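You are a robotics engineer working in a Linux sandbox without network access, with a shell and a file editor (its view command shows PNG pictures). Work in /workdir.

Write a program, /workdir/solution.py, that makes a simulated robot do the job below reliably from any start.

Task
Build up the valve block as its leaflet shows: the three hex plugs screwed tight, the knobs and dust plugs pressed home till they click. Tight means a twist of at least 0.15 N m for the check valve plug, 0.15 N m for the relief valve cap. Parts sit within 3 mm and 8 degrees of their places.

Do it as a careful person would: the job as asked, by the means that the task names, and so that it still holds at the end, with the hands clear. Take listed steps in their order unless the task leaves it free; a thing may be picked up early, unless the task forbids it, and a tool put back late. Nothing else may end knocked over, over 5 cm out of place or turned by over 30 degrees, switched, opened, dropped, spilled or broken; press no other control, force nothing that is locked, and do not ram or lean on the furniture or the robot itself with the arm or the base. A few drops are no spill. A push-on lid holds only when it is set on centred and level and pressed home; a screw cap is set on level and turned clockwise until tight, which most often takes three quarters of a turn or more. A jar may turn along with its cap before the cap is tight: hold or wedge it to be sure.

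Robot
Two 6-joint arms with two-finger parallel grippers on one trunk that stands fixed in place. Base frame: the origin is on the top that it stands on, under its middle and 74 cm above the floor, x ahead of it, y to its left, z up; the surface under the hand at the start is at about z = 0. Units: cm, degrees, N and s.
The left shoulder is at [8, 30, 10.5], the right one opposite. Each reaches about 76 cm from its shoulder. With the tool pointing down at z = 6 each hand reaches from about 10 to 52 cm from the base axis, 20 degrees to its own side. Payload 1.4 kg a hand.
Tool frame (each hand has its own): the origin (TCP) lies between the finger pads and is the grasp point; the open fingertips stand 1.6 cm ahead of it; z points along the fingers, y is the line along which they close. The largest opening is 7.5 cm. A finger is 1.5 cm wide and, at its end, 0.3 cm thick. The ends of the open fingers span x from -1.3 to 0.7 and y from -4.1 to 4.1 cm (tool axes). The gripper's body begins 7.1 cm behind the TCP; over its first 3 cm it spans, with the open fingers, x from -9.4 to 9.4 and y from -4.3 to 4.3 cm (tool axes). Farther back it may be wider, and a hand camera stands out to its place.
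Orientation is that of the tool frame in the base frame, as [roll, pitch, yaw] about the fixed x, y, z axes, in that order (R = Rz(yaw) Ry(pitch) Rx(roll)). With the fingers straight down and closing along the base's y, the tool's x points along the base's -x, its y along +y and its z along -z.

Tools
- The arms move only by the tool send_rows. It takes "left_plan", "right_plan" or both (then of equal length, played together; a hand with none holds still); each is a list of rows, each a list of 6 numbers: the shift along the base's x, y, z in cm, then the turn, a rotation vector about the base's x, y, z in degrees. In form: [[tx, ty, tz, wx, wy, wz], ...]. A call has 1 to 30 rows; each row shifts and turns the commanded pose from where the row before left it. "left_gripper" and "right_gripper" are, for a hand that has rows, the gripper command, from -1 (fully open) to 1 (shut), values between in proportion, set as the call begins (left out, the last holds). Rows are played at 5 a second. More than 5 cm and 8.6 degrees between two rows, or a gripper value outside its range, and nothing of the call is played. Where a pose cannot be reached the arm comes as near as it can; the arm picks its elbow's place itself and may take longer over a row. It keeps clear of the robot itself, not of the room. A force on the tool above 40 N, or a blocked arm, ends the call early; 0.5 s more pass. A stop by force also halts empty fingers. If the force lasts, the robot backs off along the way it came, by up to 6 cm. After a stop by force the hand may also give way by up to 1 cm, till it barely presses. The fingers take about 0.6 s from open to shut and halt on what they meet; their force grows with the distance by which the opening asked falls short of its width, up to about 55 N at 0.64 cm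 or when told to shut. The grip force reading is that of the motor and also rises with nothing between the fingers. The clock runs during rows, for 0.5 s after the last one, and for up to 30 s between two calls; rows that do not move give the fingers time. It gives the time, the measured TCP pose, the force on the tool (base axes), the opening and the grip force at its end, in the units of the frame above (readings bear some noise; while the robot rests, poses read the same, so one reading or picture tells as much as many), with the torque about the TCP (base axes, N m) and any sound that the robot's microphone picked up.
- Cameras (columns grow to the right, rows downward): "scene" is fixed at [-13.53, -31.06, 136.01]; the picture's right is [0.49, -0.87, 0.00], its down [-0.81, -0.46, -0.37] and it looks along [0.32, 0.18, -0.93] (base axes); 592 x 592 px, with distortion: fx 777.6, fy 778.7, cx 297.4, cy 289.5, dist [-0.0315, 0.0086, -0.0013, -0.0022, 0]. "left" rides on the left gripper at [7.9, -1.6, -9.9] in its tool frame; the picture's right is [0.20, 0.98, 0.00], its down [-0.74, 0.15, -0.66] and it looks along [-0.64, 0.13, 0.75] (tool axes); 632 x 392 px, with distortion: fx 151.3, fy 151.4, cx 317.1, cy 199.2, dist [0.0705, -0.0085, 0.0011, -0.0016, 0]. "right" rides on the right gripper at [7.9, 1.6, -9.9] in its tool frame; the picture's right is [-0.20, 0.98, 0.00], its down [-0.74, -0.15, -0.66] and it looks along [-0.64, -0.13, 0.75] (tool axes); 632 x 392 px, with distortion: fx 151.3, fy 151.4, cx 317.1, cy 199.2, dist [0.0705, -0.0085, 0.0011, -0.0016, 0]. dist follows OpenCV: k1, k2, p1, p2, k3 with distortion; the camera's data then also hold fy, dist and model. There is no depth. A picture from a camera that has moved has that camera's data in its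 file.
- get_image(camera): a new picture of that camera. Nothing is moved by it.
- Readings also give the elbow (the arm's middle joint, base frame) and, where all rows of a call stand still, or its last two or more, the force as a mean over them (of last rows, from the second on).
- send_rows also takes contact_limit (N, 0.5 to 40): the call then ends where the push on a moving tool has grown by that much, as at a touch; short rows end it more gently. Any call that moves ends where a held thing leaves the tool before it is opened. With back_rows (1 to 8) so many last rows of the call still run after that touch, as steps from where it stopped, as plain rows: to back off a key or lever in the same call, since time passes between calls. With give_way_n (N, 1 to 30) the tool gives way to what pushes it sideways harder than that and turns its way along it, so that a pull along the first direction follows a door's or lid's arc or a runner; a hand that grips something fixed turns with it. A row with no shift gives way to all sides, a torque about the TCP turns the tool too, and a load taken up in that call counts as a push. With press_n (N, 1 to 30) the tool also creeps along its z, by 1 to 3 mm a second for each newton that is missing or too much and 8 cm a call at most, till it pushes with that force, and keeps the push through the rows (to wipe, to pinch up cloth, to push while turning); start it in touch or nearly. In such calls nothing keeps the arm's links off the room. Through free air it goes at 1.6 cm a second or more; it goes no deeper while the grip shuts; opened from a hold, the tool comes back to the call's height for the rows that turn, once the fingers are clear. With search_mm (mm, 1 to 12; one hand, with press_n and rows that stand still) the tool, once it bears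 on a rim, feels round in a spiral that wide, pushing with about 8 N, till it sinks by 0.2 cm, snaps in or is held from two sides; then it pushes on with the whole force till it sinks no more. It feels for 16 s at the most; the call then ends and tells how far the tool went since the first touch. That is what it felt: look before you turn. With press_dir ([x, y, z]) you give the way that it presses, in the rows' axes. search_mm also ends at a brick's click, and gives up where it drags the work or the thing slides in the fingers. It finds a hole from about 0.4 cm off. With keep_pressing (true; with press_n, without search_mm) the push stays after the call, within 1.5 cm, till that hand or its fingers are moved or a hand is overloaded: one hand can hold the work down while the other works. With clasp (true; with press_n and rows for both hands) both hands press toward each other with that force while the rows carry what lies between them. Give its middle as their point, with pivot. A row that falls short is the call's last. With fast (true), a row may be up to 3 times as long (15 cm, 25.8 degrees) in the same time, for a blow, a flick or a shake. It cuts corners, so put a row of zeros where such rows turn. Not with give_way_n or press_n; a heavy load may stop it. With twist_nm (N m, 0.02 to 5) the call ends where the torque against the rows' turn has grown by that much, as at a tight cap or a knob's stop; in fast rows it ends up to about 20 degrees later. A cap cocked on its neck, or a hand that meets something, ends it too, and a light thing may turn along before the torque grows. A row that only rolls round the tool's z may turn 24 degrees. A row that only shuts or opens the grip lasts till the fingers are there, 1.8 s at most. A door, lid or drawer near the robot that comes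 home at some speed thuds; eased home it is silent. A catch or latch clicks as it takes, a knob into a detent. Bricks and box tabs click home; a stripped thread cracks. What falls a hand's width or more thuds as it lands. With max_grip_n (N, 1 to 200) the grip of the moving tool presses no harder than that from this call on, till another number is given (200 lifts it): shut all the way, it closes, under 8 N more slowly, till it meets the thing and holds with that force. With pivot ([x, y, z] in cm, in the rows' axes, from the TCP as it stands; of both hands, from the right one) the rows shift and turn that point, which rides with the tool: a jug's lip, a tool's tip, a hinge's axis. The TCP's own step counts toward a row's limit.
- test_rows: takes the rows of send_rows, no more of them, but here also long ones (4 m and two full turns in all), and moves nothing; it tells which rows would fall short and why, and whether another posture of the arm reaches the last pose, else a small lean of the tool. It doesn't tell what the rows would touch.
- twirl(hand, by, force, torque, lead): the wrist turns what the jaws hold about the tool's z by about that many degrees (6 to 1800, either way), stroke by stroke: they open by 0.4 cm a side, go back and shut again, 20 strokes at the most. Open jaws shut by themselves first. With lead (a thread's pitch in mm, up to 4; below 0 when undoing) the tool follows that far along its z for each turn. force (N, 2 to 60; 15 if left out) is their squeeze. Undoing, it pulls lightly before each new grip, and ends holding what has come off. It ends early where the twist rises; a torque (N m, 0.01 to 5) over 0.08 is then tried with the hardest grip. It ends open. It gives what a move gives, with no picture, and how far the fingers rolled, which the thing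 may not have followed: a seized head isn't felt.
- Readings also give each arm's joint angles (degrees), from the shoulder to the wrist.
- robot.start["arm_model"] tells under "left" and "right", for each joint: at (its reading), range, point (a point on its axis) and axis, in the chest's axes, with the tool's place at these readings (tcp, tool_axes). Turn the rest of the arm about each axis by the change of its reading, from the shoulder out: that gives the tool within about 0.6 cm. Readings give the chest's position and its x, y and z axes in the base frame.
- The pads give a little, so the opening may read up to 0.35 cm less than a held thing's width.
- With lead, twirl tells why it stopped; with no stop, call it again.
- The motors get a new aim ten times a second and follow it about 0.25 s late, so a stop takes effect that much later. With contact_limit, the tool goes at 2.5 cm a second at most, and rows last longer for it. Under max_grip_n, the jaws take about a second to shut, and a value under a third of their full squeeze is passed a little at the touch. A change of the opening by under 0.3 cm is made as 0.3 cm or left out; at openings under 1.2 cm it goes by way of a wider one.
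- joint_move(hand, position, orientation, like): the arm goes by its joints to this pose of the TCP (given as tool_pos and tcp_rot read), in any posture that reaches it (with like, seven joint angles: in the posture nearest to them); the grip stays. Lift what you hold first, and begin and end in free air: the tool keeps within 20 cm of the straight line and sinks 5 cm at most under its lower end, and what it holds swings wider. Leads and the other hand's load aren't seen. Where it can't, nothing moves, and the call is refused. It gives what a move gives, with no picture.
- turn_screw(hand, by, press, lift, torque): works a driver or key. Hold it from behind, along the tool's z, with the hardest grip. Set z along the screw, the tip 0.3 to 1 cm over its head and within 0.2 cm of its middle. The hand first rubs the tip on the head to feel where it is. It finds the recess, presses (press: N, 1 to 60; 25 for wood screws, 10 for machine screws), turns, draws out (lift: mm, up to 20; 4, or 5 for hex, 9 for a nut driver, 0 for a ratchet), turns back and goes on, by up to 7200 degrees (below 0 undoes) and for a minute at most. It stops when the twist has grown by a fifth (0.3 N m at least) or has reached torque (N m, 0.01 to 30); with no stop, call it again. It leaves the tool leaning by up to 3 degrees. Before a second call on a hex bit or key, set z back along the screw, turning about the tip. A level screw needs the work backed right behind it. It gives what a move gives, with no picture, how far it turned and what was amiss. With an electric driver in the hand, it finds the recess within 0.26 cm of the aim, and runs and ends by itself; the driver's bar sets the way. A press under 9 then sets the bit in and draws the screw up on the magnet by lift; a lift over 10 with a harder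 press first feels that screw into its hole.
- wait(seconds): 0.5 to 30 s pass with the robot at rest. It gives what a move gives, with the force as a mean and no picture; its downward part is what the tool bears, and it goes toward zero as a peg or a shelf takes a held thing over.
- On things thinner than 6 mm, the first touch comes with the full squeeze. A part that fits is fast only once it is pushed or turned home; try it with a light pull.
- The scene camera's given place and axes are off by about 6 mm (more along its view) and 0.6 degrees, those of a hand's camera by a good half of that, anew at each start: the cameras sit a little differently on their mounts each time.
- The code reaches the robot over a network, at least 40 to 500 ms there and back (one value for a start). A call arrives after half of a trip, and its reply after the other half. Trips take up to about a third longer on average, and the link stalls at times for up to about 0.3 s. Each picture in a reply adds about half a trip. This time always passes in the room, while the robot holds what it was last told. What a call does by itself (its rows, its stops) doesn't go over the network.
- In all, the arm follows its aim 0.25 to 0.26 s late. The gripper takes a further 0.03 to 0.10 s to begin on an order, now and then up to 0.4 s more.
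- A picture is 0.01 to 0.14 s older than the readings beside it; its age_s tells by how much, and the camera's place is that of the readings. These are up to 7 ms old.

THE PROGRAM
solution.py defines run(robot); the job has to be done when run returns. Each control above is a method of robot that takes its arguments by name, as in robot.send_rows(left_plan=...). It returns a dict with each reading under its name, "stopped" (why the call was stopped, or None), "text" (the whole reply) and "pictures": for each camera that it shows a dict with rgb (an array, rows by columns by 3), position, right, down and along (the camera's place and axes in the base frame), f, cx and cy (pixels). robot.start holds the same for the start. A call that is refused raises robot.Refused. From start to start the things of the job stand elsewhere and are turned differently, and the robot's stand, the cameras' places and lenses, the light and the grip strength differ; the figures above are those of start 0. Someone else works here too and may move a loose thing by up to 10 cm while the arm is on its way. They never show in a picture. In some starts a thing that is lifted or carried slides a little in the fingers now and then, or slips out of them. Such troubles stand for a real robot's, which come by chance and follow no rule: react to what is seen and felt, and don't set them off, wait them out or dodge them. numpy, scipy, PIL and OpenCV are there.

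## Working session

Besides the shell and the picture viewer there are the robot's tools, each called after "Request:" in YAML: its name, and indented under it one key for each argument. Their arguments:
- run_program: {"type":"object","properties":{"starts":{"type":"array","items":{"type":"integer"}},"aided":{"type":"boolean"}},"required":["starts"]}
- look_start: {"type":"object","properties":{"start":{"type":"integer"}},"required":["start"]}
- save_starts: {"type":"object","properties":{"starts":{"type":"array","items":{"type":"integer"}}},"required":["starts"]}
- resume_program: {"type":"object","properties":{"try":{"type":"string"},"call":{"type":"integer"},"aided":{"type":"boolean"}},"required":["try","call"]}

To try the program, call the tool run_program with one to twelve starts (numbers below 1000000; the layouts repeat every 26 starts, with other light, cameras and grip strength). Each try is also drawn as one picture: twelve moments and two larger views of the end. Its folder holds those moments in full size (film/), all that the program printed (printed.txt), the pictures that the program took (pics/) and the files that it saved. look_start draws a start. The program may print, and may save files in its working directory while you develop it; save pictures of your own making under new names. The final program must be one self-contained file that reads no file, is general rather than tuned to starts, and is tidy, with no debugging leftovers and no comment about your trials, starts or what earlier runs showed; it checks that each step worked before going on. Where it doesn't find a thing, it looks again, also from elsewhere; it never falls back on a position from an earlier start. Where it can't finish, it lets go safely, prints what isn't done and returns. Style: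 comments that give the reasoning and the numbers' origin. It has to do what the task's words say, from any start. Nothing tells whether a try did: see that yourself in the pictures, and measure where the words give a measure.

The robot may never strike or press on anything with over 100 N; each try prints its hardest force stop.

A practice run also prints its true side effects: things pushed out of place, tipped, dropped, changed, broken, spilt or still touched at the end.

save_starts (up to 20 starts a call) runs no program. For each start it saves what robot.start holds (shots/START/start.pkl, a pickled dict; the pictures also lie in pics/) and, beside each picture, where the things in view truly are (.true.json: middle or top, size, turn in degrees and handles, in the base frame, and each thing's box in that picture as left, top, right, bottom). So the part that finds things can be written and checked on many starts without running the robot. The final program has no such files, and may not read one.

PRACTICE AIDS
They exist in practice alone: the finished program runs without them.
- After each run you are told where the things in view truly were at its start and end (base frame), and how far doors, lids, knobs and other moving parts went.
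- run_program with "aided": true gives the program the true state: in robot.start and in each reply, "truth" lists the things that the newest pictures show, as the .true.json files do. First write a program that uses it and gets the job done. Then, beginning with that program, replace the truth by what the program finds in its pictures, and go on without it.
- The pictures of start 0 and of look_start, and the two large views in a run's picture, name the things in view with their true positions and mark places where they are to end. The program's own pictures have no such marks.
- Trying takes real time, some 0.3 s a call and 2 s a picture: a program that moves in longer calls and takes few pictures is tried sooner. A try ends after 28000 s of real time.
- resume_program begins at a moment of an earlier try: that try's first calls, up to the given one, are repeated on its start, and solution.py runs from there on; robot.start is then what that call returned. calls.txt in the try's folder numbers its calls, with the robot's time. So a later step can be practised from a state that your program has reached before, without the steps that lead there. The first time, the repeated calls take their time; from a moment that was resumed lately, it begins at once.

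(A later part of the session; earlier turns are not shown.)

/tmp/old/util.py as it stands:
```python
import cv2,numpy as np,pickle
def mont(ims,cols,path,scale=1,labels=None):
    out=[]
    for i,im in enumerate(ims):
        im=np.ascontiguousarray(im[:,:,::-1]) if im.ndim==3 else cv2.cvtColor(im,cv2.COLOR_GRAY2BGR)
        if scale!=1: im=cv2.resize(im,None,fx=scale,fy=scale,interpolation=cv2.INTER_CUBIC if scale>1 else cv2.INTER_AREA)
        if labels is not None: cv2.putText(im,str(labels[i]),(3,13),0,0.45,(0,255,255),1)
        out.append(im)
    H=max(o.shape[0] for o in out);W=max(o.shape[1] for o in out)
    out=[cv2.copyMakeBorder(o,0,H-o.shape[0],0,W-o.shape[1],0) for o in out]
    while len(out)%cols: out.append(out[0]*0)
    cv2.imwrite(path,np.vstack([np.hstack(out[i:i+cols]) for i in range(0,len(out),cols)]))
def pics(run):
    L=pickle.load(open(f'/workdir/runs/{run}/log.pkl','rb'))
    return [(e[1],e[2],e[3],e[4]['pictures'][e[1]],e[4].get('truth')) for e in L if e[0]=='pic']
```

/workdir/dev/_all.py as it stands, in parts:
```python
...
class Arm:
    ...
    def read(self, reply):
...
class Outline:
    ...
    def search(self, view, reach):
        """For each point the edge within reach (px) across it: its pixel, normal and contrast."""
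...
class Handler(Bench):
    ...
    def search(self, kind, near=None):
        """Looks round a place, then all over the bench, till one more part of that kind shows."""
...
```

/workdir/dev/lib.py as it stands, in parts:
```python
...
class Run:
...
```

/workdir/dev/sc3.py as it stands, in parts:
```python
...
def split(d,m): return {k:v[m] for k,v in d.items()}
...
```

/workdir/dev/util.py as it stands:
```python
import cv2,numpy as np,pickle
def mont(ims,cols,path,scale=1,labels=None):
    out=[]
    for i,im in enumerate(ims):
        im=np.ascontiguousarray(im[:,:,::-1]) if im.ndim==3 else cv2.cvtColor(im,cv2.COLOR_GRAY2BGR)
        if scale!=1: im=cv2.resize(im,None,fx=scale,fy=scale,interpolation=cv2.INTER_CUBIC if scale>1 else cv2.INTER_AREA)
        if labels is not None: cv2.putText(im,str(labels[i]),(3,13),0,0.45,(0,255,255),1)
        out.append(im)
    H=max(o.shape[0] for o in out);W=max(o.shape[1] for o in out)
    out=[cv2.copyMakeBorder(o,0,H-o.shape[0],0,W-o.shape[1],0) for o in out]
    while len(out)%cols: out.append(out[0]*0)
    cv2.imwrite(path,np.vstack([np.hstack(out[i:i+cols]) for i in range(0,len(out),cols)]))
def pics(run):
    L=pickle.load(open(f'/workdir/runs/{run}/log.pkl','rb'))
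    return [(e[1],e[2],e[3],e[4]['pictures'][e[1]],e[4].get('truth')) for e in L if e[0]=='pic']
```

```bash
cd /workdir && ls dev runs && cat build.sh && cat dev/job.py && cat dev/ed.py && sed -n 285,302p src/55_find.py
```

```text
dev:
_all.py
a.py
b1.pkl
b1.py
b2.pkl
b2.py
b3.py
c1.pkl
c1.py
c2.py
c3.py
c4.py
c5.py
calls.py
cam.py
d1.py
e1.py
e10.py
e11.py
e12.py
e2.py
e3.py
e4.py
e5.py
e6.py
e7.py
e8.py
e9.py
ed.py
ev.py
exp1.py
exp2.py
exp3.py
exp4.py
f1.py
f2.py
f3.pkl
f3.py
fake.py
g1.py
g2.py
g3.py
g4.py
g5.py
harness.py
job.py
kin.py
kn.py
l1.py
lib.py
lines.py
m1.py
mem.sh
mini.py
moved.py
mv.py
n.sh
p1.py
p2.py
pp.py
recal.py
ring.py
rt.py
sc.npy
sc.py
sc2.py
sc3.py
sc4.py
sc5.py
selfc.py
stand.py
sum.py
t1.py
tr.py
tr2.py
tt.py
util.py
ws.py
x.py
zoom.py

runs:
002_start1
004_start0
005_start0
006_start0
006_start7
007_start0
008_start17
009_start0
009_start12
009_start4
010_start26
010_start27
010_start31
010_start34
010_start41
010_start43
010_start45
010_start50
011_start0
011_start3
012_start3
013_start3
014_start3
015_start3
016_start3
017_start3
018_start3
019_start3
020_start3
021_start3
022_start3
023_start3
024_start3
025_start3
026_start3
027_start3
028_start106
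028_start110
028_start111
028_start115
028_start117
028_start118
029_start104
029_start105
029_start108
029_start109
029_start112
029_start113
029_start119
029_start123
030_start26
030_start3
030_start34
031_start130
031_start131
031_start133
031_start134
031_start138
031_start141
031_start143
031_start145
031_start149
031_start152
#!/bin/bash
# usage: build.sh [dev/expN.py]   (no argument: final program)
cd /workdir
python - "$@" <<'P'
import glob,sys
s='\n\n'.join(open(f).read() for f in sorted(glob.glob('src/*.py')))
if len(sys.argv)>1:
    s=s.replace('def run(robot)','def _run(robot)')+'\n\n'+open('dev/harness.py').read()+'\n\n'+''.join(open(f).read()+'\n' for f in sys.argv[1:])
open('solution.py','w').write(s)
compile(s,'solution.py','exec')
P
# ---- tracing of the real job (dev only)
def _t(p,name,lim=99):
    T=[t for t in (_STATE['truth'] or []) if name.endswith(t['name'])]
    t=min(T,key=lambda t:norm(p-t['centre'])) if T else None
    return t if t is not None and norm(p-t['centre'])<lim else None
def _s(x):
    if isinstance(x,Part): return f"<{x.kind.name} {np.round(x.centre,2)} t{tilt_of(x.axis):.0f} g{x.gain:.1f} m{x.match:.2f}>"
    if isinstance(x,Arm): return x.hand
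    if isinstance(x,Seat): return f"[{x.kind.name} {x.bore[1]:+.1f}]"
    if isinstance(x,Grip): return f"grip({x.arm.hand} tilt {tilt_of(-x.axes[:,2]):.0f} op {x.opening:.1f} direct {x.direct} left {x.left:.0f} q {np.round(x.joints[0])})"
    if isinstance(x,View): return f"pic{getattr(x,'number','')}"
    if isinstance(x,Kind): return x.name
    if isinstance(x,(tuple,list)): return ' '.join(_s(y) for y in x[:6])
    if isinstance(x,np.ndarray): return str(np.round(x,2)) if x.size<=3 else ''
    return str(x)[:120]
def _trace(cls,name,after=None,before=None,quiet=False):
    f=cls.__dict__.get(name)
    if f is None: return
    def g(self,*a,**k):
        if before: before(self,*a)
        try: r=f(self,*a,**k)
        except Trouble as e:
            if not hasattr(e,'seen'): note('  !!',name,type(e).__name__,e); e.seen=1
            raise
        x=after(self,r,*a) if after else ''
        if not quiet: note('  '+name,_s(a),'->',_s(r),'|',x if x is not None else '')
        return r
    setattr(cls,name,g)
def _vs(part):
    t=part and _t(part.centre,part.kind.name,12)
    return t and f"truth-belief {np.round(t['centre']-part.centre,2)} tilt {t['tilt']}"
def _held(job,arm,err=0):
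    if arm.load is None: return ''
    p,A=arm.pose(); c=arm.load.posed(p,A).centre+err; t=_t(c,arm.load.kind.name,4)
    return f"pic{_STATE['pics']} w {arm.width} "+(f"truth-belief(tool) {np.round((t['centre']-c)@A,2)} tilt {t['tilt']}" if t else '')
_snap=Bench.snap
def _sn(self,arm):
    v=_snap(self,arm); _LASTV[0]=v; d=_VIEWS[-1]
    d.update(load=None if arm.load is None else (arm.load.kind.name,arm.load.centre.copy(),arm.load.axis.copy()),why=[f.name for f in _tb.extract_stack()[-7:-1] if f.name!='g'],
             parts=[(p.kind.name,p.centre.copy(),p.axis.copy(),p.perched) for p in self.room.parts],fitted=[(p.kind.name,p.centre.copy()) for p in self.room.fitted],seat=_STATE.get('seat'))
    return v
Bench.snap=_sn
def _fit0(job,seat):
    _STATE['seat']=(seat.kind.name,seat.bore); note('FIT',_s(seat),'cpu',round(_time.process_time()))
    if SNAPS: save(job,_s(seat))
def _fit1(job,r,seat):
    t=_t(seat.part().centre,seat.kind.name,5); return f"pic{_STATE['pics']} "+(f"truth {np.round(t['centre']-seat.part().centre,2)} tilt {t['tilt']}" if t else 'no truth')
_trace(Job,'fit',_fit1,_fit0)
_trace(Job,'tighten',lambda j,r,seat:(j.snap(max(j.arms,key=lambda a:norm(a.joints-a.home))) and _fit1(j,r,seat)))
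_trace(Job,'is_tight',lambda j,r,arm:(j.twist(arm),arm.width))
def _again(j,arm):
    v=_LASTV[0]; p=_inh(j.finder,arm,v); return f" again {np.round(p.centre-arm.load.centre,2)} m{p.match:.2f} local {np.round(arm.local,2)}"
_inh=Finder.in_hand; _LASTV=[0]
_trace(Job,'hover',lambda j,r,arm,seat:_held(j,arm)+_again(j,arm))
_trace(Handler,'touch'); _trace(Job,'over'); _trace(Job,'centre_ring')
_loc=Finder.locate
def _lo(f,views,part,*a):
    r=_loc(f,views,part,*a)
    if _tb.extract_stack()[-2].name in('take','centre_ring'): note('    look',_s(r),'shift',r and r.centre-part.centre,_vs(r))
    return r
Finder.locate=_lo
_trace(Job,'lower'); _trace(Job,'press_home'); _trace(Job,'recover',before=lambda j,*a:note('  RECOVER'),quiet=True)
_trace(Handler,'plan_grip',quiet=True); _trace(Handler,'set_down'); _trace(Handler,'search',before=lambda j,*a:note('  SEARCH',_s(a)))
_trace(Handler,'take',lambda j,r,grip,*a:_held(j,grip.arm)); _trace(Bench,'look_at'); _trace(Bench,'travel',quiet=True); _trace(Handler,'fetch',quiet=True)
_trace(Finder,'recheck',lambda f,r,part,view:str(_vs(r or part))+(' DOUBT' if r and r.doubtful else ''))
_trace(Finder,'find_hole',lambda f,r,k,v:k.axis); _trace(Handler,'plan_rest')
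_trace(Finder,'in_hand',lambda f,r,arm,view:f"shift {np.round(r.centre-arm.load.centre,2)}")
_trace(Arm,'push',lambda a,r,*x:(a.load.posed(*a.pose()).at(0).round(2).tolist(),a.reply[a.hand+'_wrist_force'],a.reply.get('heard'),a.width))
_h=Job.height
def _hh(arm):
    r=_h(arm); note('    height',r,arm.load.posed(*arm.pose()).at(0),arm.reply[arm.hand+'_wrist_force'],arm.reply.get('heard') or ''); return r
Job.height=staticmethod(_hh)
_send=Arm.send
def _sd(self,*a,**k):
    try: return _send(self,*a,**k)
    finally:
        r=self.reply
        if r['stopped'] and 'torque grew' not in r['stopped'] or 'out of reach' in r['text']: note('    STOP',self.hand,r['stopped'],[l for l in r['text'].split('\n') if 'reach' in l])
        if r.get('heard'): note('    heard',r['heard'])
Arm.send=_sd
SNAPS=True
def _prep(job,r): 
    keep(job); note('block',job.block.origin,'able',[a.hand for a in job.able],'cpu',round(_time.process_time()))
    for p in job.room.parts: note('   ',_s(p))
_trace(Job,'prepare',_prep,quiet=True)
def _main(robot):
    if 'RESUME' in globals():
        job=load(robot,*RESUME); keep(job)
        try: job.build(); print('built')
        except Trouble as e: print('Not done:',e)
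        job.stand_back()
    elif 'MODE' in globals(): MODE(robot)
    else: _run(robot)
def edit(path,*pairs):
    path=path if path.startswith('/') else __import__('glob').glob('/workdir/src/'+path+'*')[0]
    s=open(path).read()
    for p in pairs:
        if len(p)==2:
            a,b=p; assert s.count(a)==1,(path,a,s.count(a)); s=s.replace(a,b)
        else:
            a,z,b=p; assert s.count(a)==1,(path,a,s.count(a)); i=s.index(a); j=s.index(z,i+1) if z else len(s); s=s[:i]+b+s[j:]
    open(path,'w').write(s)
        for colour in ("red", "blue", "green", "yellow", "black", "steel"):
            mask = ((colour_map(view, colour) > 0.55) & (view.hidden == 0)).astype(np.uint8)
            _, _, stats, centres = cv2.connectedComponentsWithStats(mask)
            for area, pixel in zip(stats[1:, cv2.CC_STAT_AREA], centres[1:]):
                if not 8 <= area < 4000:
                    continue
                rays = view.ray(pixel + np.array([[0, 0], [1, 0], [0, 1]]))
                solid = norm(np.cross(rays[1] - rays[0], rays[2] - rays[0]))
                for level in (0.0, TRAY_TOP):
                    spot = view.ground(pixel, level + 1.1)
                    size = area * solid * norm(spot - view.eye) ** 2
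                    if (0.35 < size < 18 and norm(spot - view.eye) < 36 and spot[0] > -2
                            and abs(self.room.level(spot) - level) < 1 and not self.off_limits(spot)
                            and not self.room.unclear(view, spot[None], level, colour in GREYS)[0]):
                        yield colour, spot, self.room.level(spot)

    def off_limits(self, spot):
        return any(box_distance(spot * [1, 1, 0], *box) < 0
```

```bash
cd /workdir && cat dev/sum.py dev/n.sh dev/mv.py dev/rt.py dev/tt.py dev/lib.py; cat dev/stand.py
```

```text
import sys,glob,re
n=int(sys.argv[1]); only=[int(x) for x in sys.argv[2:]]
for d in sorted(glob.glob(f'/workdir/runs/{n:03d}_start*'),key=lambda d:int(d.split('start')[1])):
    s=int(d.split('start')[1])
    if only and s not in only: continue
    try: L=open(d+'/notes.txt').read().split('\n')
    except Exception: print(d,'no notes'); continue
    P=open(d+'/printed.txt').read().strip().split('\n')
    print(f'== {s} (L{s%26})',' | '.join(P[-3:])[-230:])
    seat='';hs=[];out=[]
    for l in L:
        m=re.match(r'\[(\d+) p(\d+) (\d+)s\]\s+(.*)',l)
        if not m: continue
        c,p,t,x=m.groups(); o=None
        if x.startswith('FIT'):
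            seat=x[4:].split(']')[0].replace('valve ','').replace('check','ck').replace('relief','rel')+']'
        elif x.startswith('height'): hs.append(x.split()[1])
        elif x.startswith('lower'):
            if len(hs)>2: o='hops '+' '.join(hs)
            hs=[]
        elif x.startswith('!!'): o=x+(' hops '+' '.join(hs) if hs else ''); hs=[]
        elif x.startswith(('STOP','SEARCH','NOTE')): o=x[:90]
        elif x.startswith('set_down'): o='set_down'
        elif x.startswith('heard') and 'snap' not in x: o=x
        elif x.startswith('recheck'):
            m=re.search(r'truth-belief \[(.*?)\] tilt (\d+)',x); r=x.split('->')[1]
            mt=re.search(r'\] t(\d+)',r)
            if r.strip().startswith('None'): o='recheck gone '+(m.group(0) if m else '')
            elif m and (max(abs(float(v)) for v in m.group(1).split())>0.55 or ('ball' not in x and min(abs(int(m.group(2))-int(mt.group(1))),abs(180-int(m.group(2))-int(mt.group(1))) if 'spring' in x or 'ring' in x else 999)>8)): o='recheck '+r[:130]
        elif x.startswith('hover'):
            m=re.search(r'w ([\d.]+) truth-belief\(tool\) \[(.*?)\] tilt (\d+)',x)
            if m and (max(abs(float(v)) for v in m.group(2).split())>0.5 or ('ball' not in seat and x.startswith('hover') and 6<int(m.group(3))<174)): o=x[:5]+' '+m.group(0)
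        elif x.startswith(('fit','tighten')):
            m=re.search(r'truth \[(.*?)\] tilt (\d+)',x)
            if m:
                v=[float(v) for v in m.group(1).split()]; tl=int(m.group(2))
                if x.startswith('fit') and ('ck plug' in seat or 'cap' in seat): v[2]-=0.4
                if max(map(abs,v))>0.33 or ('ball' not in seat and 6<tl<174): o='BAD '+x[:5]+' '+m.group(0)
            m=re.search(r'-> (\d+)',x)
            if m and not 950<int(m.group(1))<1250: o=(o or '')+' turned '+m.group(1)
        if o: out.append(f'  [{c} p{p}] {seat} '+re.sub(r'\s+',' ',o))
    lim=int(__import__('os').environ.get('LIM',14))
    print('\n'.join(out[:lim])+(f'\n  ... {len(out)-lim} more' if len(out)>lim else '')) if out else None
#!/bin/bash
# n.sh run start from to  : notes between calls
awk -v a=$3 -v b=$4 '{c=substr($1,2)+0} c>=a&&c<=b' /workdir/runs/$(printf %03d $1)_start$2/notes.txt | grep -v SNAP | sed -E 's/ +/ /g; s/(plan_grip).*-> /\1 /; s/(take) grip\([^)]*\)/\1/; s/(recheck) <[^>]*>/\1/; s/ [0-9]+s\]/]/' | cut -c1-${W:-190}
from lib import *
import sys
r=Run((int(sys.argv[1]),int(sys.argv[2]))); a,b=int(sys.argv[3]),int(sys.argv[4])
np.set_printoptions(precision=2,suppress=True,linewidth=220)
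for h,c,q0,path,q1,leads,rest in r.extra['moves']:
    if a<=c<=b: print(c,h[0],'r',rest,'want',path[-1]-q0,'err',q1-path[-1],'up',leads[0,:4],'dn',leads[1,:4])
from lib import *
import sys,re,glob
n=int(sys.argv[1])
for d in sorted(glob.glob(f'/workdir/runs/{n:03d}_start*')):
    s=int(d.split('start')[1]); r=Run((n,s)); L=open(d+'/notes.txt').read().split('\n')
    for i,l in enumerate(L):
        if ' look <' in l and 'o-ring' in l and 'touch' in L[i-1]:
            c=int(l[1:].split()[0]); te=float(L[i-1].split('->')[1].split('|')[0])
            cen=np.array(re.search(r'ring \[(.*?)\]',l).group(1).split(),float); tb=np.array(re.search(r'belief \[(.*?)\]',l).group(1).split(),float)
            j=next(j for j in range(c,c+15) if r.log[j][1].get('max_grip_n')==14)
            k,q=r.log[j][1:]; h='left' if 'left_plan' in k else 'right'; q0=r.log[j-1][2]; q2=r.log[j+1][2]
            A=Rotation.from_euler('xyz',q[h+'_tcp_rot'],degrees=True).as_matrix(); y=unit(A[:,1]*[1,1,0])*-np.sign(A[2,1])
            v=[v for v in r.vd if v['call']==c][0] if hasattr(r,'vd') and isinstance(r.vd,list) else None
            print(s,c,l.split('<')[1][:3],h[0],'touch %.2f'%te,'tb out %.2f side %.2f'%((tb+[0.1,0,0])@y,(tb+[0.1,0,0])@np.cross(UP,y)),'Fz',q0[h+'_wrist_force'][2],q[h+'_wrist_force'][2],'rise %.2f'%(q[h+'_tool_pos'][2]-q0[h+'_tool_pos'][2]),'dout %.2f'%((np.array(q[h+'_tool_pos'])-q0[h+'_tool_pos'])@y),'w',q[h+'_width'],q2[h+'_width'],'tilt %.0f'%tilt_of(-A[:,2]),'m',l.split(' m')[1][:4], 'FAIL' if '!!' in L[i+1] or '!!' in L[i+2] else '')
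from lib import *
import sys,re,glob
n=int(sys.argv[1]); rows=[]
for d in sorted(glob.glob(f'/workdir/runs/{n:03d}_start*')):
    s=int(d.split('start')[1]); L=open(d+'/notes.txt').read().split('\n'); te=None
    for l in L:
        if ' touch grip' in l: te=float(l.split('->')[1].split('|')[0]); q=l.split(' q ')[1].split(')')[0]; c=l.split()[0]
        if ' hover ' in l and te is not None and (m:=re.search(r'tool\) \[(.*?)\] tilt (\d+) again \[(.*?)\] m(\S+)',l)):
            v=np.array(m.group(1).split(),float); ag=np.array(m.group(3).split(),float); k=l.split('[')[2].split(']')[0][:-5]
            rows.append((s,c,k,te,v,ag,q,m.group(4))); te=None
V=np.array([r[4] for r in rows]); T=np.array([r[3] for r in rows])
print(len(rows),'touch mean %.2f sd %.2f'%(T.mean(),T.std()),'hover err mean',V.mean(0),'sd',V.std(0),'corr z,touch %.2f'%np.corrcoef(T,V[:,2])[0,1], 'slope',np.polyfit(T,V[:,2],1))
for r in rows:
    if abs(r[4][2]-V[:,2].mean())>0.25 or abs(r[4][0])>0.33 or abs(r[4][1])>0.3 or abs(r[5][0])>0.15: print(*[('%.2f'%x if isinstance(x,float) else x) for x in r])
import glob,sys
_src=''.join(open(f).read()+'\n\n' for f in sorted(glob.glob('/workdir/src/*.py')))
open('/workdir/dev/_all.py','w').write(_src)
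from _all import *
from util import mont,pics
import pickle
np.set_printoptions(linewidth=200,suppress=True,precision=2)
def start(s): return pickle.load(open(f'/workdir/shots/{s%26}/start.pkl','rb'))
def rpy(a): return Rotation.from_euler('xyz',a,degrees=True).as_matrix()
import os
class Run:
    def __init__(s,name):
        if isinstance(name,tuple): name=f'{name[0]:03d}_start{name[1]}'
        s.name=name; s.dir=f'/workdir/runs/{name}'; s.__dict__.update(pickle.load(open(s.dir+'/log.pkl','rb')))
        s.files=[f for f in sorted(os.listdir(s.dir+'/pics'),key=lambda f:int(f.split('_')[0])) if f.endswith('.png') and not f.startswith('000_')]
        s.picrep=[e for e in s.log if e[0]=='get_image']; s.files=s.files[len(s.files)-len(s.picrep):]
        e=s.extra
        while 'from' in e:
            d=pickle.load(open(f"/workdir/runs/{e['from'][0]}/log.pkl",'rb')); s.start=d['start']; e=d['extra']
        s.arms={h:Arm(s,h) for h in('left','right')}
        for h,t in s.extra.get('tint',{}).items(): s.arms[h].tint=t
        if 'offsets' in s.extra:
            for h,a in s.arms.items(): a.offsets=s.extra['offsets'][h]; a.mount=s.extra['mount'][h]; a.shift=s.extra.get('shift',{}).get(h,np.zeros(3))
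            s.block=Block(*s.extra['block'])
        s.vd={v['number']:v for v in s.views}
    def rgb(s,n): return np.ascontiguousarray(cv2.imread(s.dir+'/pics/'+s.files[n-1])[:,:,::-1])
    def view(s,n,final=True):
        p=dict(list(s.picrep[n-1][2]['pictures'].values())[0]); p['rgb']=s.rgb(n); v=View(p); v.number=n
        if n in s.vd:
            d=s.vd[n]; v.arm=s.arms[d['hand']]; v.motors=d['motors']; v.opening=d['opening']; v.truth=d['truth']
            v.eye,v.axes=v.arm.camera(v.motors+v.arm.offsets) if final else (d['eye'],d['axes'])
        return v
def crop(v,p,half=2.6,size=110,up=UP):
    """virtual pinhole view centred on p, world-up upright"""
    z=unit(p-v.eye); x=unit(np.cross(z,up)); y=np.cross(z,x); g=np.linspace(-half,half,size)
    P=p+g[None,:,None]*x+g[:,None,None]*y; px=v.pixel(P).astype(np.float32)
    return cv2.remap(v.rgb,px[...,0],px[...,1],cv2.INTER_CUBIC)
def things(r):
    T=[]
    for d in r.views:
        for t in (d['truth'] or []):
            if not any(t['name']==u['name'] and norm(np.array(t['centre'])-u['centre'])<1 for u in T): T.append(t)
    return T
def bench(r):
    """Bench with the run's final calibration and all views furnished"""
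    b=Bench.__new__(Bench); b.arms=list(r.arms.values()); b.room=Room(b.arms); b.room.block=r.block; b.views=[]; b.able=b.arms
    for n,d in r.vd.items():
        last=[e for e in r.log[:d['call']] if 'left_tool_pos' in e[2]]
        for a in b.arms:
            if last: a.read(last[-1][2])
        b.views.append(b.furnish(r.view(n)))
    for a in b.arms: a.tint=bench_tint([v for v in b.views if v.arm is a],r.block)
    return b
RUNS=[(9,4),(9,12)]+[(10,s) for s in (26,34,41,43,45,50)]
class _NoRobot:
    def test_rows(s,**k): return {'text':'ok'}
def snapshot(run,n,cls=None):
    import _all
    class U(pickle.Unpickler):
        def persistent_load(s,p):
            if p[0]=='robot': return _NoRobot()
            if p[0]=='kind': return next(k for k in KINDS if k.name==p[1])
            return getattr(_all,p[1])
    job,t=U(open(f'/workdir/runs/{run}/snap_{n}.pkl','rb')).load()
    return job,t
def show(patch,part,size=150):
    """picture+overlay | colour | edges"""
    im=patch.cut(patch.view.rgb).astype(np.float32); im=np.clip(im*min(150/np.median(im),2.0),0,255); e=patch.clues(part.kind)/patch.step**2
    z=lambda a:cv2.resize(np.clip(a,0,255).astype(np.uint8),(size,size),interpolation=cv2.INTER_CUBIC)
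    d=cv2.resize(patch.drawing(part),(size,size),interpolation=cv2.INTER_LINEAR); ed=cv2.Canny((d*100).astype(np.uint8),60,100)>0
    a=z(im); o=a.copy(); o[ed]=(0,255,0)
    c=z(np.dstack([(e[...,0]+part.kind.faint)*255]*2+[(e[...,0]+part.kind.faint)*255*patch.known])); g=z(np.dstack([np.hypot(e[...,1],e[...,2])*255]*3))
    return [a,o,c,g]
_B={}
def scene(rn):
    if rn not in _B:
        r=Run(rn); b=bench(r); V=[v for v in b.views if v.opening>7 and v.eye[2]>14]; find_furniture(b.room,V); _B[rn]=(r,b,V,Finder(b.room))
    return _B[rn]
def MODE(robot):
    job=Job(robot); job.prepare(); T,off=truth_parts(job)
    odd=[t for t in T if 8<t['tilt'] and 'ball' not in t['name'] and not('spring' in t['name'] and t['tilt']>172) and t['centre'][1]<job.block.origin[1]+43]
    note('NOTE odd',[(t['name'],t['centre'],t['tilt']) for t in odd])
    for k in [p for p in job.room.parts if p.kind is KNOB]:
        vs=[]
        for _ in range(2): vs.append(job.look_at(k,vs))
    todo=[p for p in job.room.parts if p.axis[2]<0.99 or (p.kind is not KNOB and any(norm(p.centre-t['centre'])<1.2 for t in odd))]
    todo+=[p for p in job.room.parts if min(norm(p.centre-a.base) for a in job.arms)<12 and p not in todo]
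    for p in todo:
        seats=[s for s in job.seats if s.kind is p.kind]; mates=[q for q in job.room.parts if q.kind is p.kind]
        seat=seats[0] if p.centre[1]>=max(q.centre[1] for q in mates) else seats[-1]
        def step(seat):
            _fit0(job,seat); arm=job.fetch(seat); job.hover(arm,seat); arm.rise(2); arm.correct(-arm.local); job.set_down(arm,seat); job.snap(arm)
        try: job.persist(step,seat)
        except Trouble as e: print('failed',seat.kind.name,e)
    job.stand_back()
```

```bash
cd /workdir && cat dev/harness.py res.sh; cat dev/tr2.py; cd dev; export OMP_NUM_THREADS=1; python rt.py 31
```

```text
# ---- dev harness (not part of the final program)
import pickle as _pickle, traceback as _tb, time as _time, os as _os
np.set_printoptions(linewidth=200,suppress=True,precision=2)
_LOG=[]; _NOTES=[]; _STATE={'calls':0,'pics':0,'truth':None,'time':0}
def note(*a):
    _NOTES.append(f"[{_STATE['calls']} p{_STATE['pics']} {_STATE['time']:.0f}s] "+' '.join(str(np.round(x,2)) if isinstance(x,(float,np.floating,np.ndarray)) else str(x) for x in a))
class Recorder:
    def __init__(s,r): s._r=r; s.start=r.start; s.Refused=r.Refused
    def __getattr__(s,name):
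        if name.startswith('_'): raise AttributeError(name)
        f=getattr(s._r,name)
        def call(**k):
            r=f(**k); _STATE['calls']+=1
            q=dict(r); q['pictures']={c:{a:b for a,b in p.items() if a!='rgb'} for c,p in r.get('pictures',{}).items()}
            if name=='get_image': _STATE['pics']+=1
            if r.get('truth'): _STATE['truth']=r['truth']
            _STATE['time']=r.get('time',_STATE['time']) or _STATE['time']
            _LOG.append((name,k,q)); return r
        return call
_VIEWS=[]
_picture=Arm.picture
def _pic(self):
    v=_picture(self); v.number=_STATE['pics']
    _VIEWS.append(dict(number=v.number,call=_STATE['calls'],hand=self.hand,motors=v.motors.copy(),opening=v.opening,offsets=self.offsets.copy(),mount=self.mount.copy(),eye=v.eye.copy(),axes=v.axes.copy(),truth=_LOG[-1][2].get('truth')))
    return v
Arm.picture=_pic
_EXTRA={}
def _finish(robot):
    st={k:v for k,v in robot.start.items()}
    _pickle.dump(dict(start=st,log=_LOG,views=_VIEWS,extra=_EXTRA),open('log.pkl','wb'))
    open('notes.txt','w').write('\n'.join(_NOTES)+'\n')
def run(robot):
    r=Recorder(robot); t=_time.process_time()
    try: _main(r)
    except Exception: print(_tb.format_exc()[-1500:]); note(_tb.format_exc())
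    print('calls',_STATE['calls'],'pics',_STATE['pics'],'cpu',round(_time.process_time()-t))
    _finish(robot)
_follow=Arm.follow
def _fol(self,path,*a,**k):
    q0=self.joints.copy(); r=_follow(self,path,*a,**k); g=np.asarray(path)[-1]
    _EXTRA.setdefault('moves',[]).append((self.hand,_STATE['calls'],q0,np.asarray(path).copy(),self.joints.copy(),self.leads.copy(),k.get('rest',2)))
    return r
Arm.follow=_fol
# ---- snapshots for resume_program
import types as _types
_ZS={}
class _Z:
    def __init__(s,a): s.b=cv2.imencode('.png',a)[1] if a.ndim==2 else cv2.imencode('.jpg',a,[cv2.IMWRITE_JPEG_QUALITY,97,cv2.IMWRITE_JPEG_SAMPLING_FACTOR,cv2.IMWRITE_JPEG_SAMPLING_FACTOR_444])[1]
class _P(_pickle.Pickler):
    def persistent_id(s,o):
        if isinstance(o,Recorder): return ('robot',)
        if isinstance(o,Kind): return ('kind',o.name)
        if isinstance(o,type) and globals().get(o.__name__) is o and o.__module__==Kind.__module__: return ('cls',o.__name__)
    def reducer_override(s,o):
        if isinstance(o,_Z): return (cv2.imdecode,(o.b,-1))
        if type(o).__module__==Kind.__module__ and hasattr(o,'__dict__') and not isinstance(o,(type,_types.FunctionType,Exception)):
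            d=dict(o.__dict__)
            if isinstance(o,View):
                d['cache']={}
                for key in ('rgb','hidden'):
                    if key in d and not isinstance(d[key],_Z): d[key]=_ZS.setdefault(id(d[key]),(d[key],None))[1] or _ZS.__setitem__(id(d[key]),(d[key],_Z(d[key]))) or _ZS[id(d[key])][1]
            import copyreg
            return (copyreg._reconstructor,(type(o),object,None),d)
        return NotImplemented
class _U(_pickle.Unpickler):
    def persistent_load(s,p):
        if p[0]=='robot': return s.robot
        if p[0]=='kind': return next(k for k in KINDS if k.name==p[1])
        return globals()[p[1]]
_SAVED={}
def save(job,tag=''):
    n=_STATE['calls']+_STATE.get('base',0)
    _P(open(f'snap_{n}.pkl','wb')).dump((job,_TRUTH)); note('SNAP',n,tag)
def load(robot,run,n):
    u=_U(open(f'/workdir/runs/{run}/snap_{n}.pkl','rb')); u.robot=robot; _STATE['base']=n
    job,t=u.load(); _TRUTH[:]=t; _EXTRA['from']=(run,n); return job
_TRUTH=[]
def keep(b):
    _EXTRA.update(block=(*b.block.origin[:2],b.block.heading),offsets={a.hand:a.offsets for a in b.arms},mount={a.hand:a.mount for a in b.arms},shift={a.hand:a.shift for a in b.arms},tint={a.hand:getattr(a,'tint',None) for a in b.arms})
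def truth_parts(b):
    """parts from the truth of all pictures so far, in my frame"""
    off=b.block.origin-[26.3,round(b.block.origin[1]/5)*5,TOP]; T=[]
    for d in _VIEWS:
        for t in d['truth'] or []:
            if not any(t['name']==u['name'] and norm(np.array(t['centre'])-u['centre'])<1 for u in T): T.append(t)
    return T,off
def true_room(b):
    """fills the room's parts from the saved truth (axes of lying parts from the finder)"""
    old=b.room.parts; b.room.parts=[]
    for t in _TRUTH:
        c=np.array(t['centre']); near=min(old,key=lambda p:norm(p.centre-c))
        ks=[k for k in KINDS if k.name.endswith(t['name'])]
        k=near.kind if near.kind in ks else ks[0]
        b.room.parts.append(Part(k,c,UP if t['tilt']<5 or k is BALL else near.axis))
#!/bin/bash
# usage: res.sh run call [extra.py]  (build for resume_program)
cd /workdir; ./build.sh dev/job.py $3; echo "RESUME=('$1',$2)" >> solution.py
from tr import *
for s in map(int,sys.argv[2:]):
    r=Run((int(sys.argv[1]),s))
    for i,(n,k,rep) in enumerate(r.log):
        if n=='send_rows' and (rep['stopped'] or 'out of reach' in rep['text']) and s in (152,134): print(i+1,rep['stopped'],'|',[l for l in rep['text'].split('\n') if 'reach' in l])
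    for h in('left','right'):
        a,D=data((int(sys.argv[1]),s),h); ns=D[-1][1]+1
        for g in range(ns):
            X=[];Y=[];cs=[]
            for c,seg,q,qc,sg in D:
                if seg!=g: continue
                Ji,G=design(a,qc); cs.append(c)
                for j in np.flatnonzero(sg): X.append(Ji[j]);Y.append((qc-q-sg*[0.3,0.95,0.9,0.6,0.62,0.65])[j])
            if len(cs)>15:
                X,Y=np.array(X),np.array(Y); w=np.linalg.solve(X.T@X+0.1*np.eye(6),X.T@Y); print(s,h,g,cs[0],len(cs),w,'rms %.2f -> %.2f'%(Y.std(),(Y-X@w).std()))
130 222 rel r touch -0.05 tb out -0.17 side -0.23 Fz 1.0 3.6 rise -0.02 dout -0.03 w 0.46 0.46 tilt 24 m 0.61 
130 257 che l touch -0.03 tb out -0.03 side -0.22 Fz 0.6 3.5 rise 0.04 dout -0.09 w 0.48 0.48 tilt 26 m 0.54 
130 282 che r touch -0.17 tb out 0.17 side -0.39 Fz 0.4 3.8 rise 0.05 dout -0.07 w 0.51 0.51 tilt 24 m 0.59 
131 279 rel r touch -0.18 tb out 0.03 side 0.38 Fz 1.3 3.9 rise 0.00 dout -0.05 w 0.44 0.0 tilt 25 m 0.58 FAIL
133 258 rel r touch -0.14 tb out 0.02 side -0.20 Fz 0.5 2.3 rise -0.01 dout -0.10 w 0.47 0.47 tilt 24 m 0.59 
133 303 che l touch -0.40 tb out 0.11 side 0.67 Fz 1.3 2.8 rise -0.06 dout -0.11 w 0.51 0.51 tilt 24 m 0.58 
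133 342 che r touch -0.27 tb out 0.27 side -0.23 Fz 0.8 3.7 rise 0.03 dout -0.21 w 0.51 0.51 tilt 23 m 0.56 
134 245 rel r touch -0.28 tb out 0.02 side 0.13 Fz 0.8 1.3 rise 0.14 dout -0.11 w 0.48 0.48 tilt 27 m 0.65 
134 277 che r touch -0.29 tb out -0.10 side -0.16 Fz 1.3 5.0 rise 0.14 dout -0.07 w 0.0 1.8 tilt 27 m 0.60 FAIL
134 298 che r touch -0.38 tb out 0.24 side 0.12 Fz 1.5 2.7 rise 0.19 dout -0.24 w 0.49 0.49 tilt 25 m 0.41 
134 338 che r touch -0.39 tb out 0.04 side -0.27 Fz 0.4 0.3 rise 0.18 dout -0.18 w 0.48 0.48 tilt 25 m 0.57 
138 278 rel r touch -0.05 tb out -0.06 side 0.26 Fz 0.7 2.2 rise -0.02 dout -0.05 w 0.46 0.0 tilt 26 m 0.68 FAIL
143 221 rel r touch -0.03 tb out 0.19 side 0.21 Fz 2.1 2.4 rise -0.07 dout -0.06 w 0.47 0.47 tilt 26 m 0.61 
143 255 che l touch -0.17 tb out -0.07 side 0.16 Fz 2.0 6.3 rise 0.06 dout -0.01 w 0.0 1.79 tilt 25 m 0.54 FAIL
143 274 che l touch -0.10 tb out 0.19 side -0.31 Fz 0.1 2.3 rise 0.01 dout -0.22 w 0.51 0.51 tilt 26 m 0.61 
143 298 che r touch -0.12 tb out -0.13 side -0.04 Fz 1.3 1.4 rise -0.04 dout -0.04 w 0.47 0.47 tilt 26 m 0.61 
145 289 rel r touch -0.11 tb out -0.04 side 0.20 Fz 0.7 6.0 rise 0.17 dout -0.16 w 0.0 1.78 tilt 24 m 0.63 FAIL
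145 304 rel r touch -0.12 tb out -0.02 side 0.11 Fz 0.6 2.7 rise -0.02 dout -0.01 w 0.39 0.39 tilt 26 m 0.33 
145 341 che l touch -0.04 tb out -0.12 side -0.15 Fz 1.7 3.7 rise -0.01 dout -0.05 w 0.49 0.49 tilt 26 m 0.61 
145 368 che r touch -0.26 tb out 0.01 side -0.13 Fz 1.6 3.8 rise 0.01 dout -0.14 w 0.47 0.47 tilt 27 m 0.55 
149 241 rel r touch -0.09 tb out -0.15 side -0.19 Fz 1.7 3.9 rise 0.06 dout -0.16 w 0.45 0.45 tilt 24 m 0.61 
149 278 che l touch -0.35 tb out 0.42 side 0.44 Fz 1.1 4.3 rise 0.02 dout -0.19 w 0.49 0.49 tilt 22 m 0.62 
149 305 che r touch -0.27 tb out 0.19 side -0.36 Fz 0.9 4.1 rise 0.00 dout -0.02 w 0.49 0.53 tilt 25 m 0.56 
152 247 rel r touch -0.07 tb out -0.14 side -0.02 Fz 2.3 0.9 rise 0.08 dout -0.06 w 0.0 1.8 tilt 27 m 0.69 FAIL
152 264 rel r touch -0.01 tb out 0.17 side -0.08 Fz 0.9 2.4 rise 0.02 dout -0.04 w 0.46 0.46 tilt 25 m 0.60 
152 298 che l touch -0.19 tb out 0.04 side -0.23 Fz 1.0 2.1 rise 0.09 dout -0.17 w 0.49 0.49 tilt 28 m 0.63 
152 325 che r touch -0.08 tb out 0.17 side -0.07 Fz 1.3 3.0 rise -0.09 dout -0.03 w 0.49 0.49 tilt 24 m 0.60 
```

```bash
cd /workdir/dev && export OMP_NUM_THREADS=1 && cat > fe.py <<'E'
from lib import *
import sys,re,glob
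n=int(sys.argv[1]); lim=float(sys.argv[2]); S=[]
for d in sorted(glob.glob(f'/workdir/runs/{n:03d}_start*')):
    s=int(d.split('start')[1]); r=Run((n,s)); L=open(d+'/notes.txt').read().split('\n')
    for i,l in enumerate(L):
        if ' touch grip' in l or 'did not find the bench' in l:
            c=int(l[1:].split()[0]); te=float(l.split('->')[1].split('|')[0]) if '->' in l else 9
            j=c-1
            while r.log[j][0]!='get_image': j-=1
            out=[]; last=None
            for k in range(j+1,c):
                if r.log[k][0]!='send_rows': continue
                kw,q=r.log[k][1:]; h='left' if 'left_plan' in kw else 'right'; z=q[h+'_tool_pos'][2]
                if last is not None: out.append('%.2f/%.1f'%(last-z,q[h+'_wrist_force'][2]))
                last=z
            S.append(te)
            if abs(te+0.15)>lim or np.random.rand()<0.06: print(s,c,'%.2f'%te,' '.join(out[-8:]))
print(len(S))
E
python fe.py 31 0.4
```

```text
130 1262 9.00 0.48/-1.7 2.25/1.6 0.14/0.9 0.50/1.5 0.32/1.8 0.35/5.2
130 1277 9.00 16.57/-1.2 0.32/-0.4 2.29/2.1 0.10/1.9 0.22/2.0 0.65/0.7 0.30/5.7
130 1292 9.00 16.35/-1.0 0.35/-1.9 2.41/1.3 0.18/1.3 0.35/0.4 0.37/0.5 0.37/4.9
130 1305 9.00 0.36/-1.6 2.44/1.2 0.14/0.4 0.33/1.6 0.42/0.2 0.34/4.2
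130 1397 -0.30 0.41/6.9 0.02/9.7
131 143 -0.03 18.01/-0.5 1.98/0.4 0.36/1.3 0.47/1.4 0.09/6.5
133 81 -0.20 0.55/0.5 0.11/6.8
133 199 -0.65 2.57/3.4 0.07/12.3 -3.20/-1.1 -0.17/-0.7
133 301 -0.40 0.35/4.6 0.06/10.7
133 340 -0.27 0.52/3.0 0.08/9.2
134 121 9.00 0.38/-0.1 0.40/1.2 0.05/1.6 0.44/6.4
134 275 -0.29 0.43/1.3 0.16/6.3
134 830 9.00 2.81/-0.2 1.63/0.5 0.02/-0.4 0.35/0.8 0.27/1.1 0.45/2.3
134 841 9.00 2.28/1.1 0.10/1.3 0.73/0.2 0.18/1.3 0.25/5.6
138 71 -0.17 2.48/1.7 0.55/1.2 0.15/7.9 -2.84/-2.9 -0.38/-0.6
138 198 -0.94 0.16/3.8
143 146 -0.84 3.11/3.7 0.02/3.4 0.09/7.0
143 168 -0.62 -0.01/7.3
145 146 -0.68 0.32/1.1 0.15/5.4
145 230 0.26 0.53/0.3 0.38/1.6 0.29/3.7 0.03/7.1
145 828 9.00 0.22/1.1 0.46/0.9 0.45/1.3 0.24/6.3
145 841 0.25 1.88/2.1 0.26/1.2 0.83/0.7 0.05/4.9
161
```

```bash
cd /workdir/dev && cat > hs.py <<'E'
import sys,glob,re,collections
D=collections.defaultdict(lambda:([],[]))
for n in sys.argv[1:]:
  for d in sorted(glob.glob(f'/workdir/runs/{int(n):03d}_start*')):
    hs=[]
    for l in open(d+'/notes.txt'):
        if ' FIT ' in l: k=l.split('[')[2].split(']')[0][:-5]; hs=[]
        if ' height ' in l:
            m=re.search(r'height (\S+) \[.*?\] \[(.*?)\]',l); hs.append((float(m.group(1)),float(m.group(2).split(',')[2])))
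        if ' lower ' in l and '->' in l: D[k][0].append(hs[-1]); D[k][1].extend(hs[:-1]); hs=[]
        if '!!' in l: D[k][1].extend(hs); hs=[]
f=lambda v:' '.join('%.2f/%.0f'%x for x in sorted(v))
for k,(a,b) in D.items(): print(k,'\n  in ',f(a),'\n  out',f(b))
E
python hs.py 31
```

```text
relief poppet 
  in  -1.38/0 -1.37/-0 -1.29/1 -1.26/0 -1.18/1 -1.18/1 -1.14/1 -1.03/1 -0.78/1 
  out 
steel ball 
  in  -0.83/2 -0.80/1 -0.69/1 -0.68/1 -0.64/-1 -0.63/1 -0.63/1 -0.62/1 -0.60/0 -0.56/1 -0.53/1 -0.52/0 -0.51/0 -0.51/1 -0.50/0 -0.50/1 -0.45/1 -0.42/0 
  out -0.51/4
relief spring 
  in  -1.73/0 -1.63/1 -1.62/1 -1.61/1 -1.59/2 -1.59/2 -1.48/1 -1.47/0 -1.39/1 
  out 
check spring 
  in  -1.69/1 -1.56/2 -1.55/1 -1.53/1 -1.51/1 -1.50/1 -1.49/1 -1.49/1 -1.48/0 -1.47/2 -1.46/2 -1.44/-0 -1.44/1 -1.42/0 -1.39/2 -1.36/2 -1.20/1 -1.15/0 
  out 
relief valve o-ring 
  in  0.10/1 0.12/1 0.12/2 0.12/2 0.15/4 0.25/2 0.29/4 
  out 0.07/4 0.19/5
check valve o-ring 
  in  -0.03/1 0.02/1 0.08/0 0.09/1 0.11/2 0.13/1 0.15/1 0.15/2 0.16/4 0.21/1 0.21/2 0.21/2 0.27/3 0.32/1 
  out 0.14/6 0.15/5 0.16/5
relief valve cap 
  in  -0.82/7 -0.80/2 -0.72/6 -0.67/6 -0.66/8 -0.58/6 -0.56/3 
  out -0.55/5 -0.54/7 -0.40/7 -0.37/6 -0.26/9 -0.26/10 -0.24/7 -0.08/10 -0.08/14 0.01/14 0.02/6 0.03/9 0.05/5 0.06/4 0.07/5 0.08/4
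check valve plug 
  in  -0.81/10 -0.80/8 -0.79/7 -0.77/1 -0.75/6 -0.74/7 -0.73/8 -0.70/3 -0.67/10 -0.65/5 -0.64/0 -0.58/7 -0.57/11 -0.56/6 
  out 0.05/12 0.08/12
return spring 
  in  -1.26/-0 -1.24/4 -1.22/0 -1.18/1 -1.17/1 -1.14/1 -1.13/1 -1.10/1 -1.00/1 -1.00/1 -0.90/1 -0.83/1 -0.83/1 -0.70/1 
  out -1.10/5 -0.53/9 -0.52/8 -0.50/9 -0.45/10 -0.41/8 -0.40/9 -0.38/8 -0.36/5 -0.33/5 -0.27/8 -0.22/10
valve spool 
  in  -1.28/-0 -1.28/1 -1.24/1 -1.19/-0 -1.19/0 -1.11/0 -1.06/1 -0.97/0 -0.73/1 
  out -0.35/11
spool knob 
  in  3.15/1 3.15/2 3.15/3 3.21/2 3.25/2 3.25/2 3.27/1 3.41/2 
  out 3.79/6
red dust plug 
  in  -0.80/8 -0.74/1 -0.74/7 -0.73/1 
  out 
blue dust plug 
  in  -0.83/7 -0.81/6 -0.76/9 -0.67/4 
  out -0.12/9 -0.07/15 -0.02/11
```

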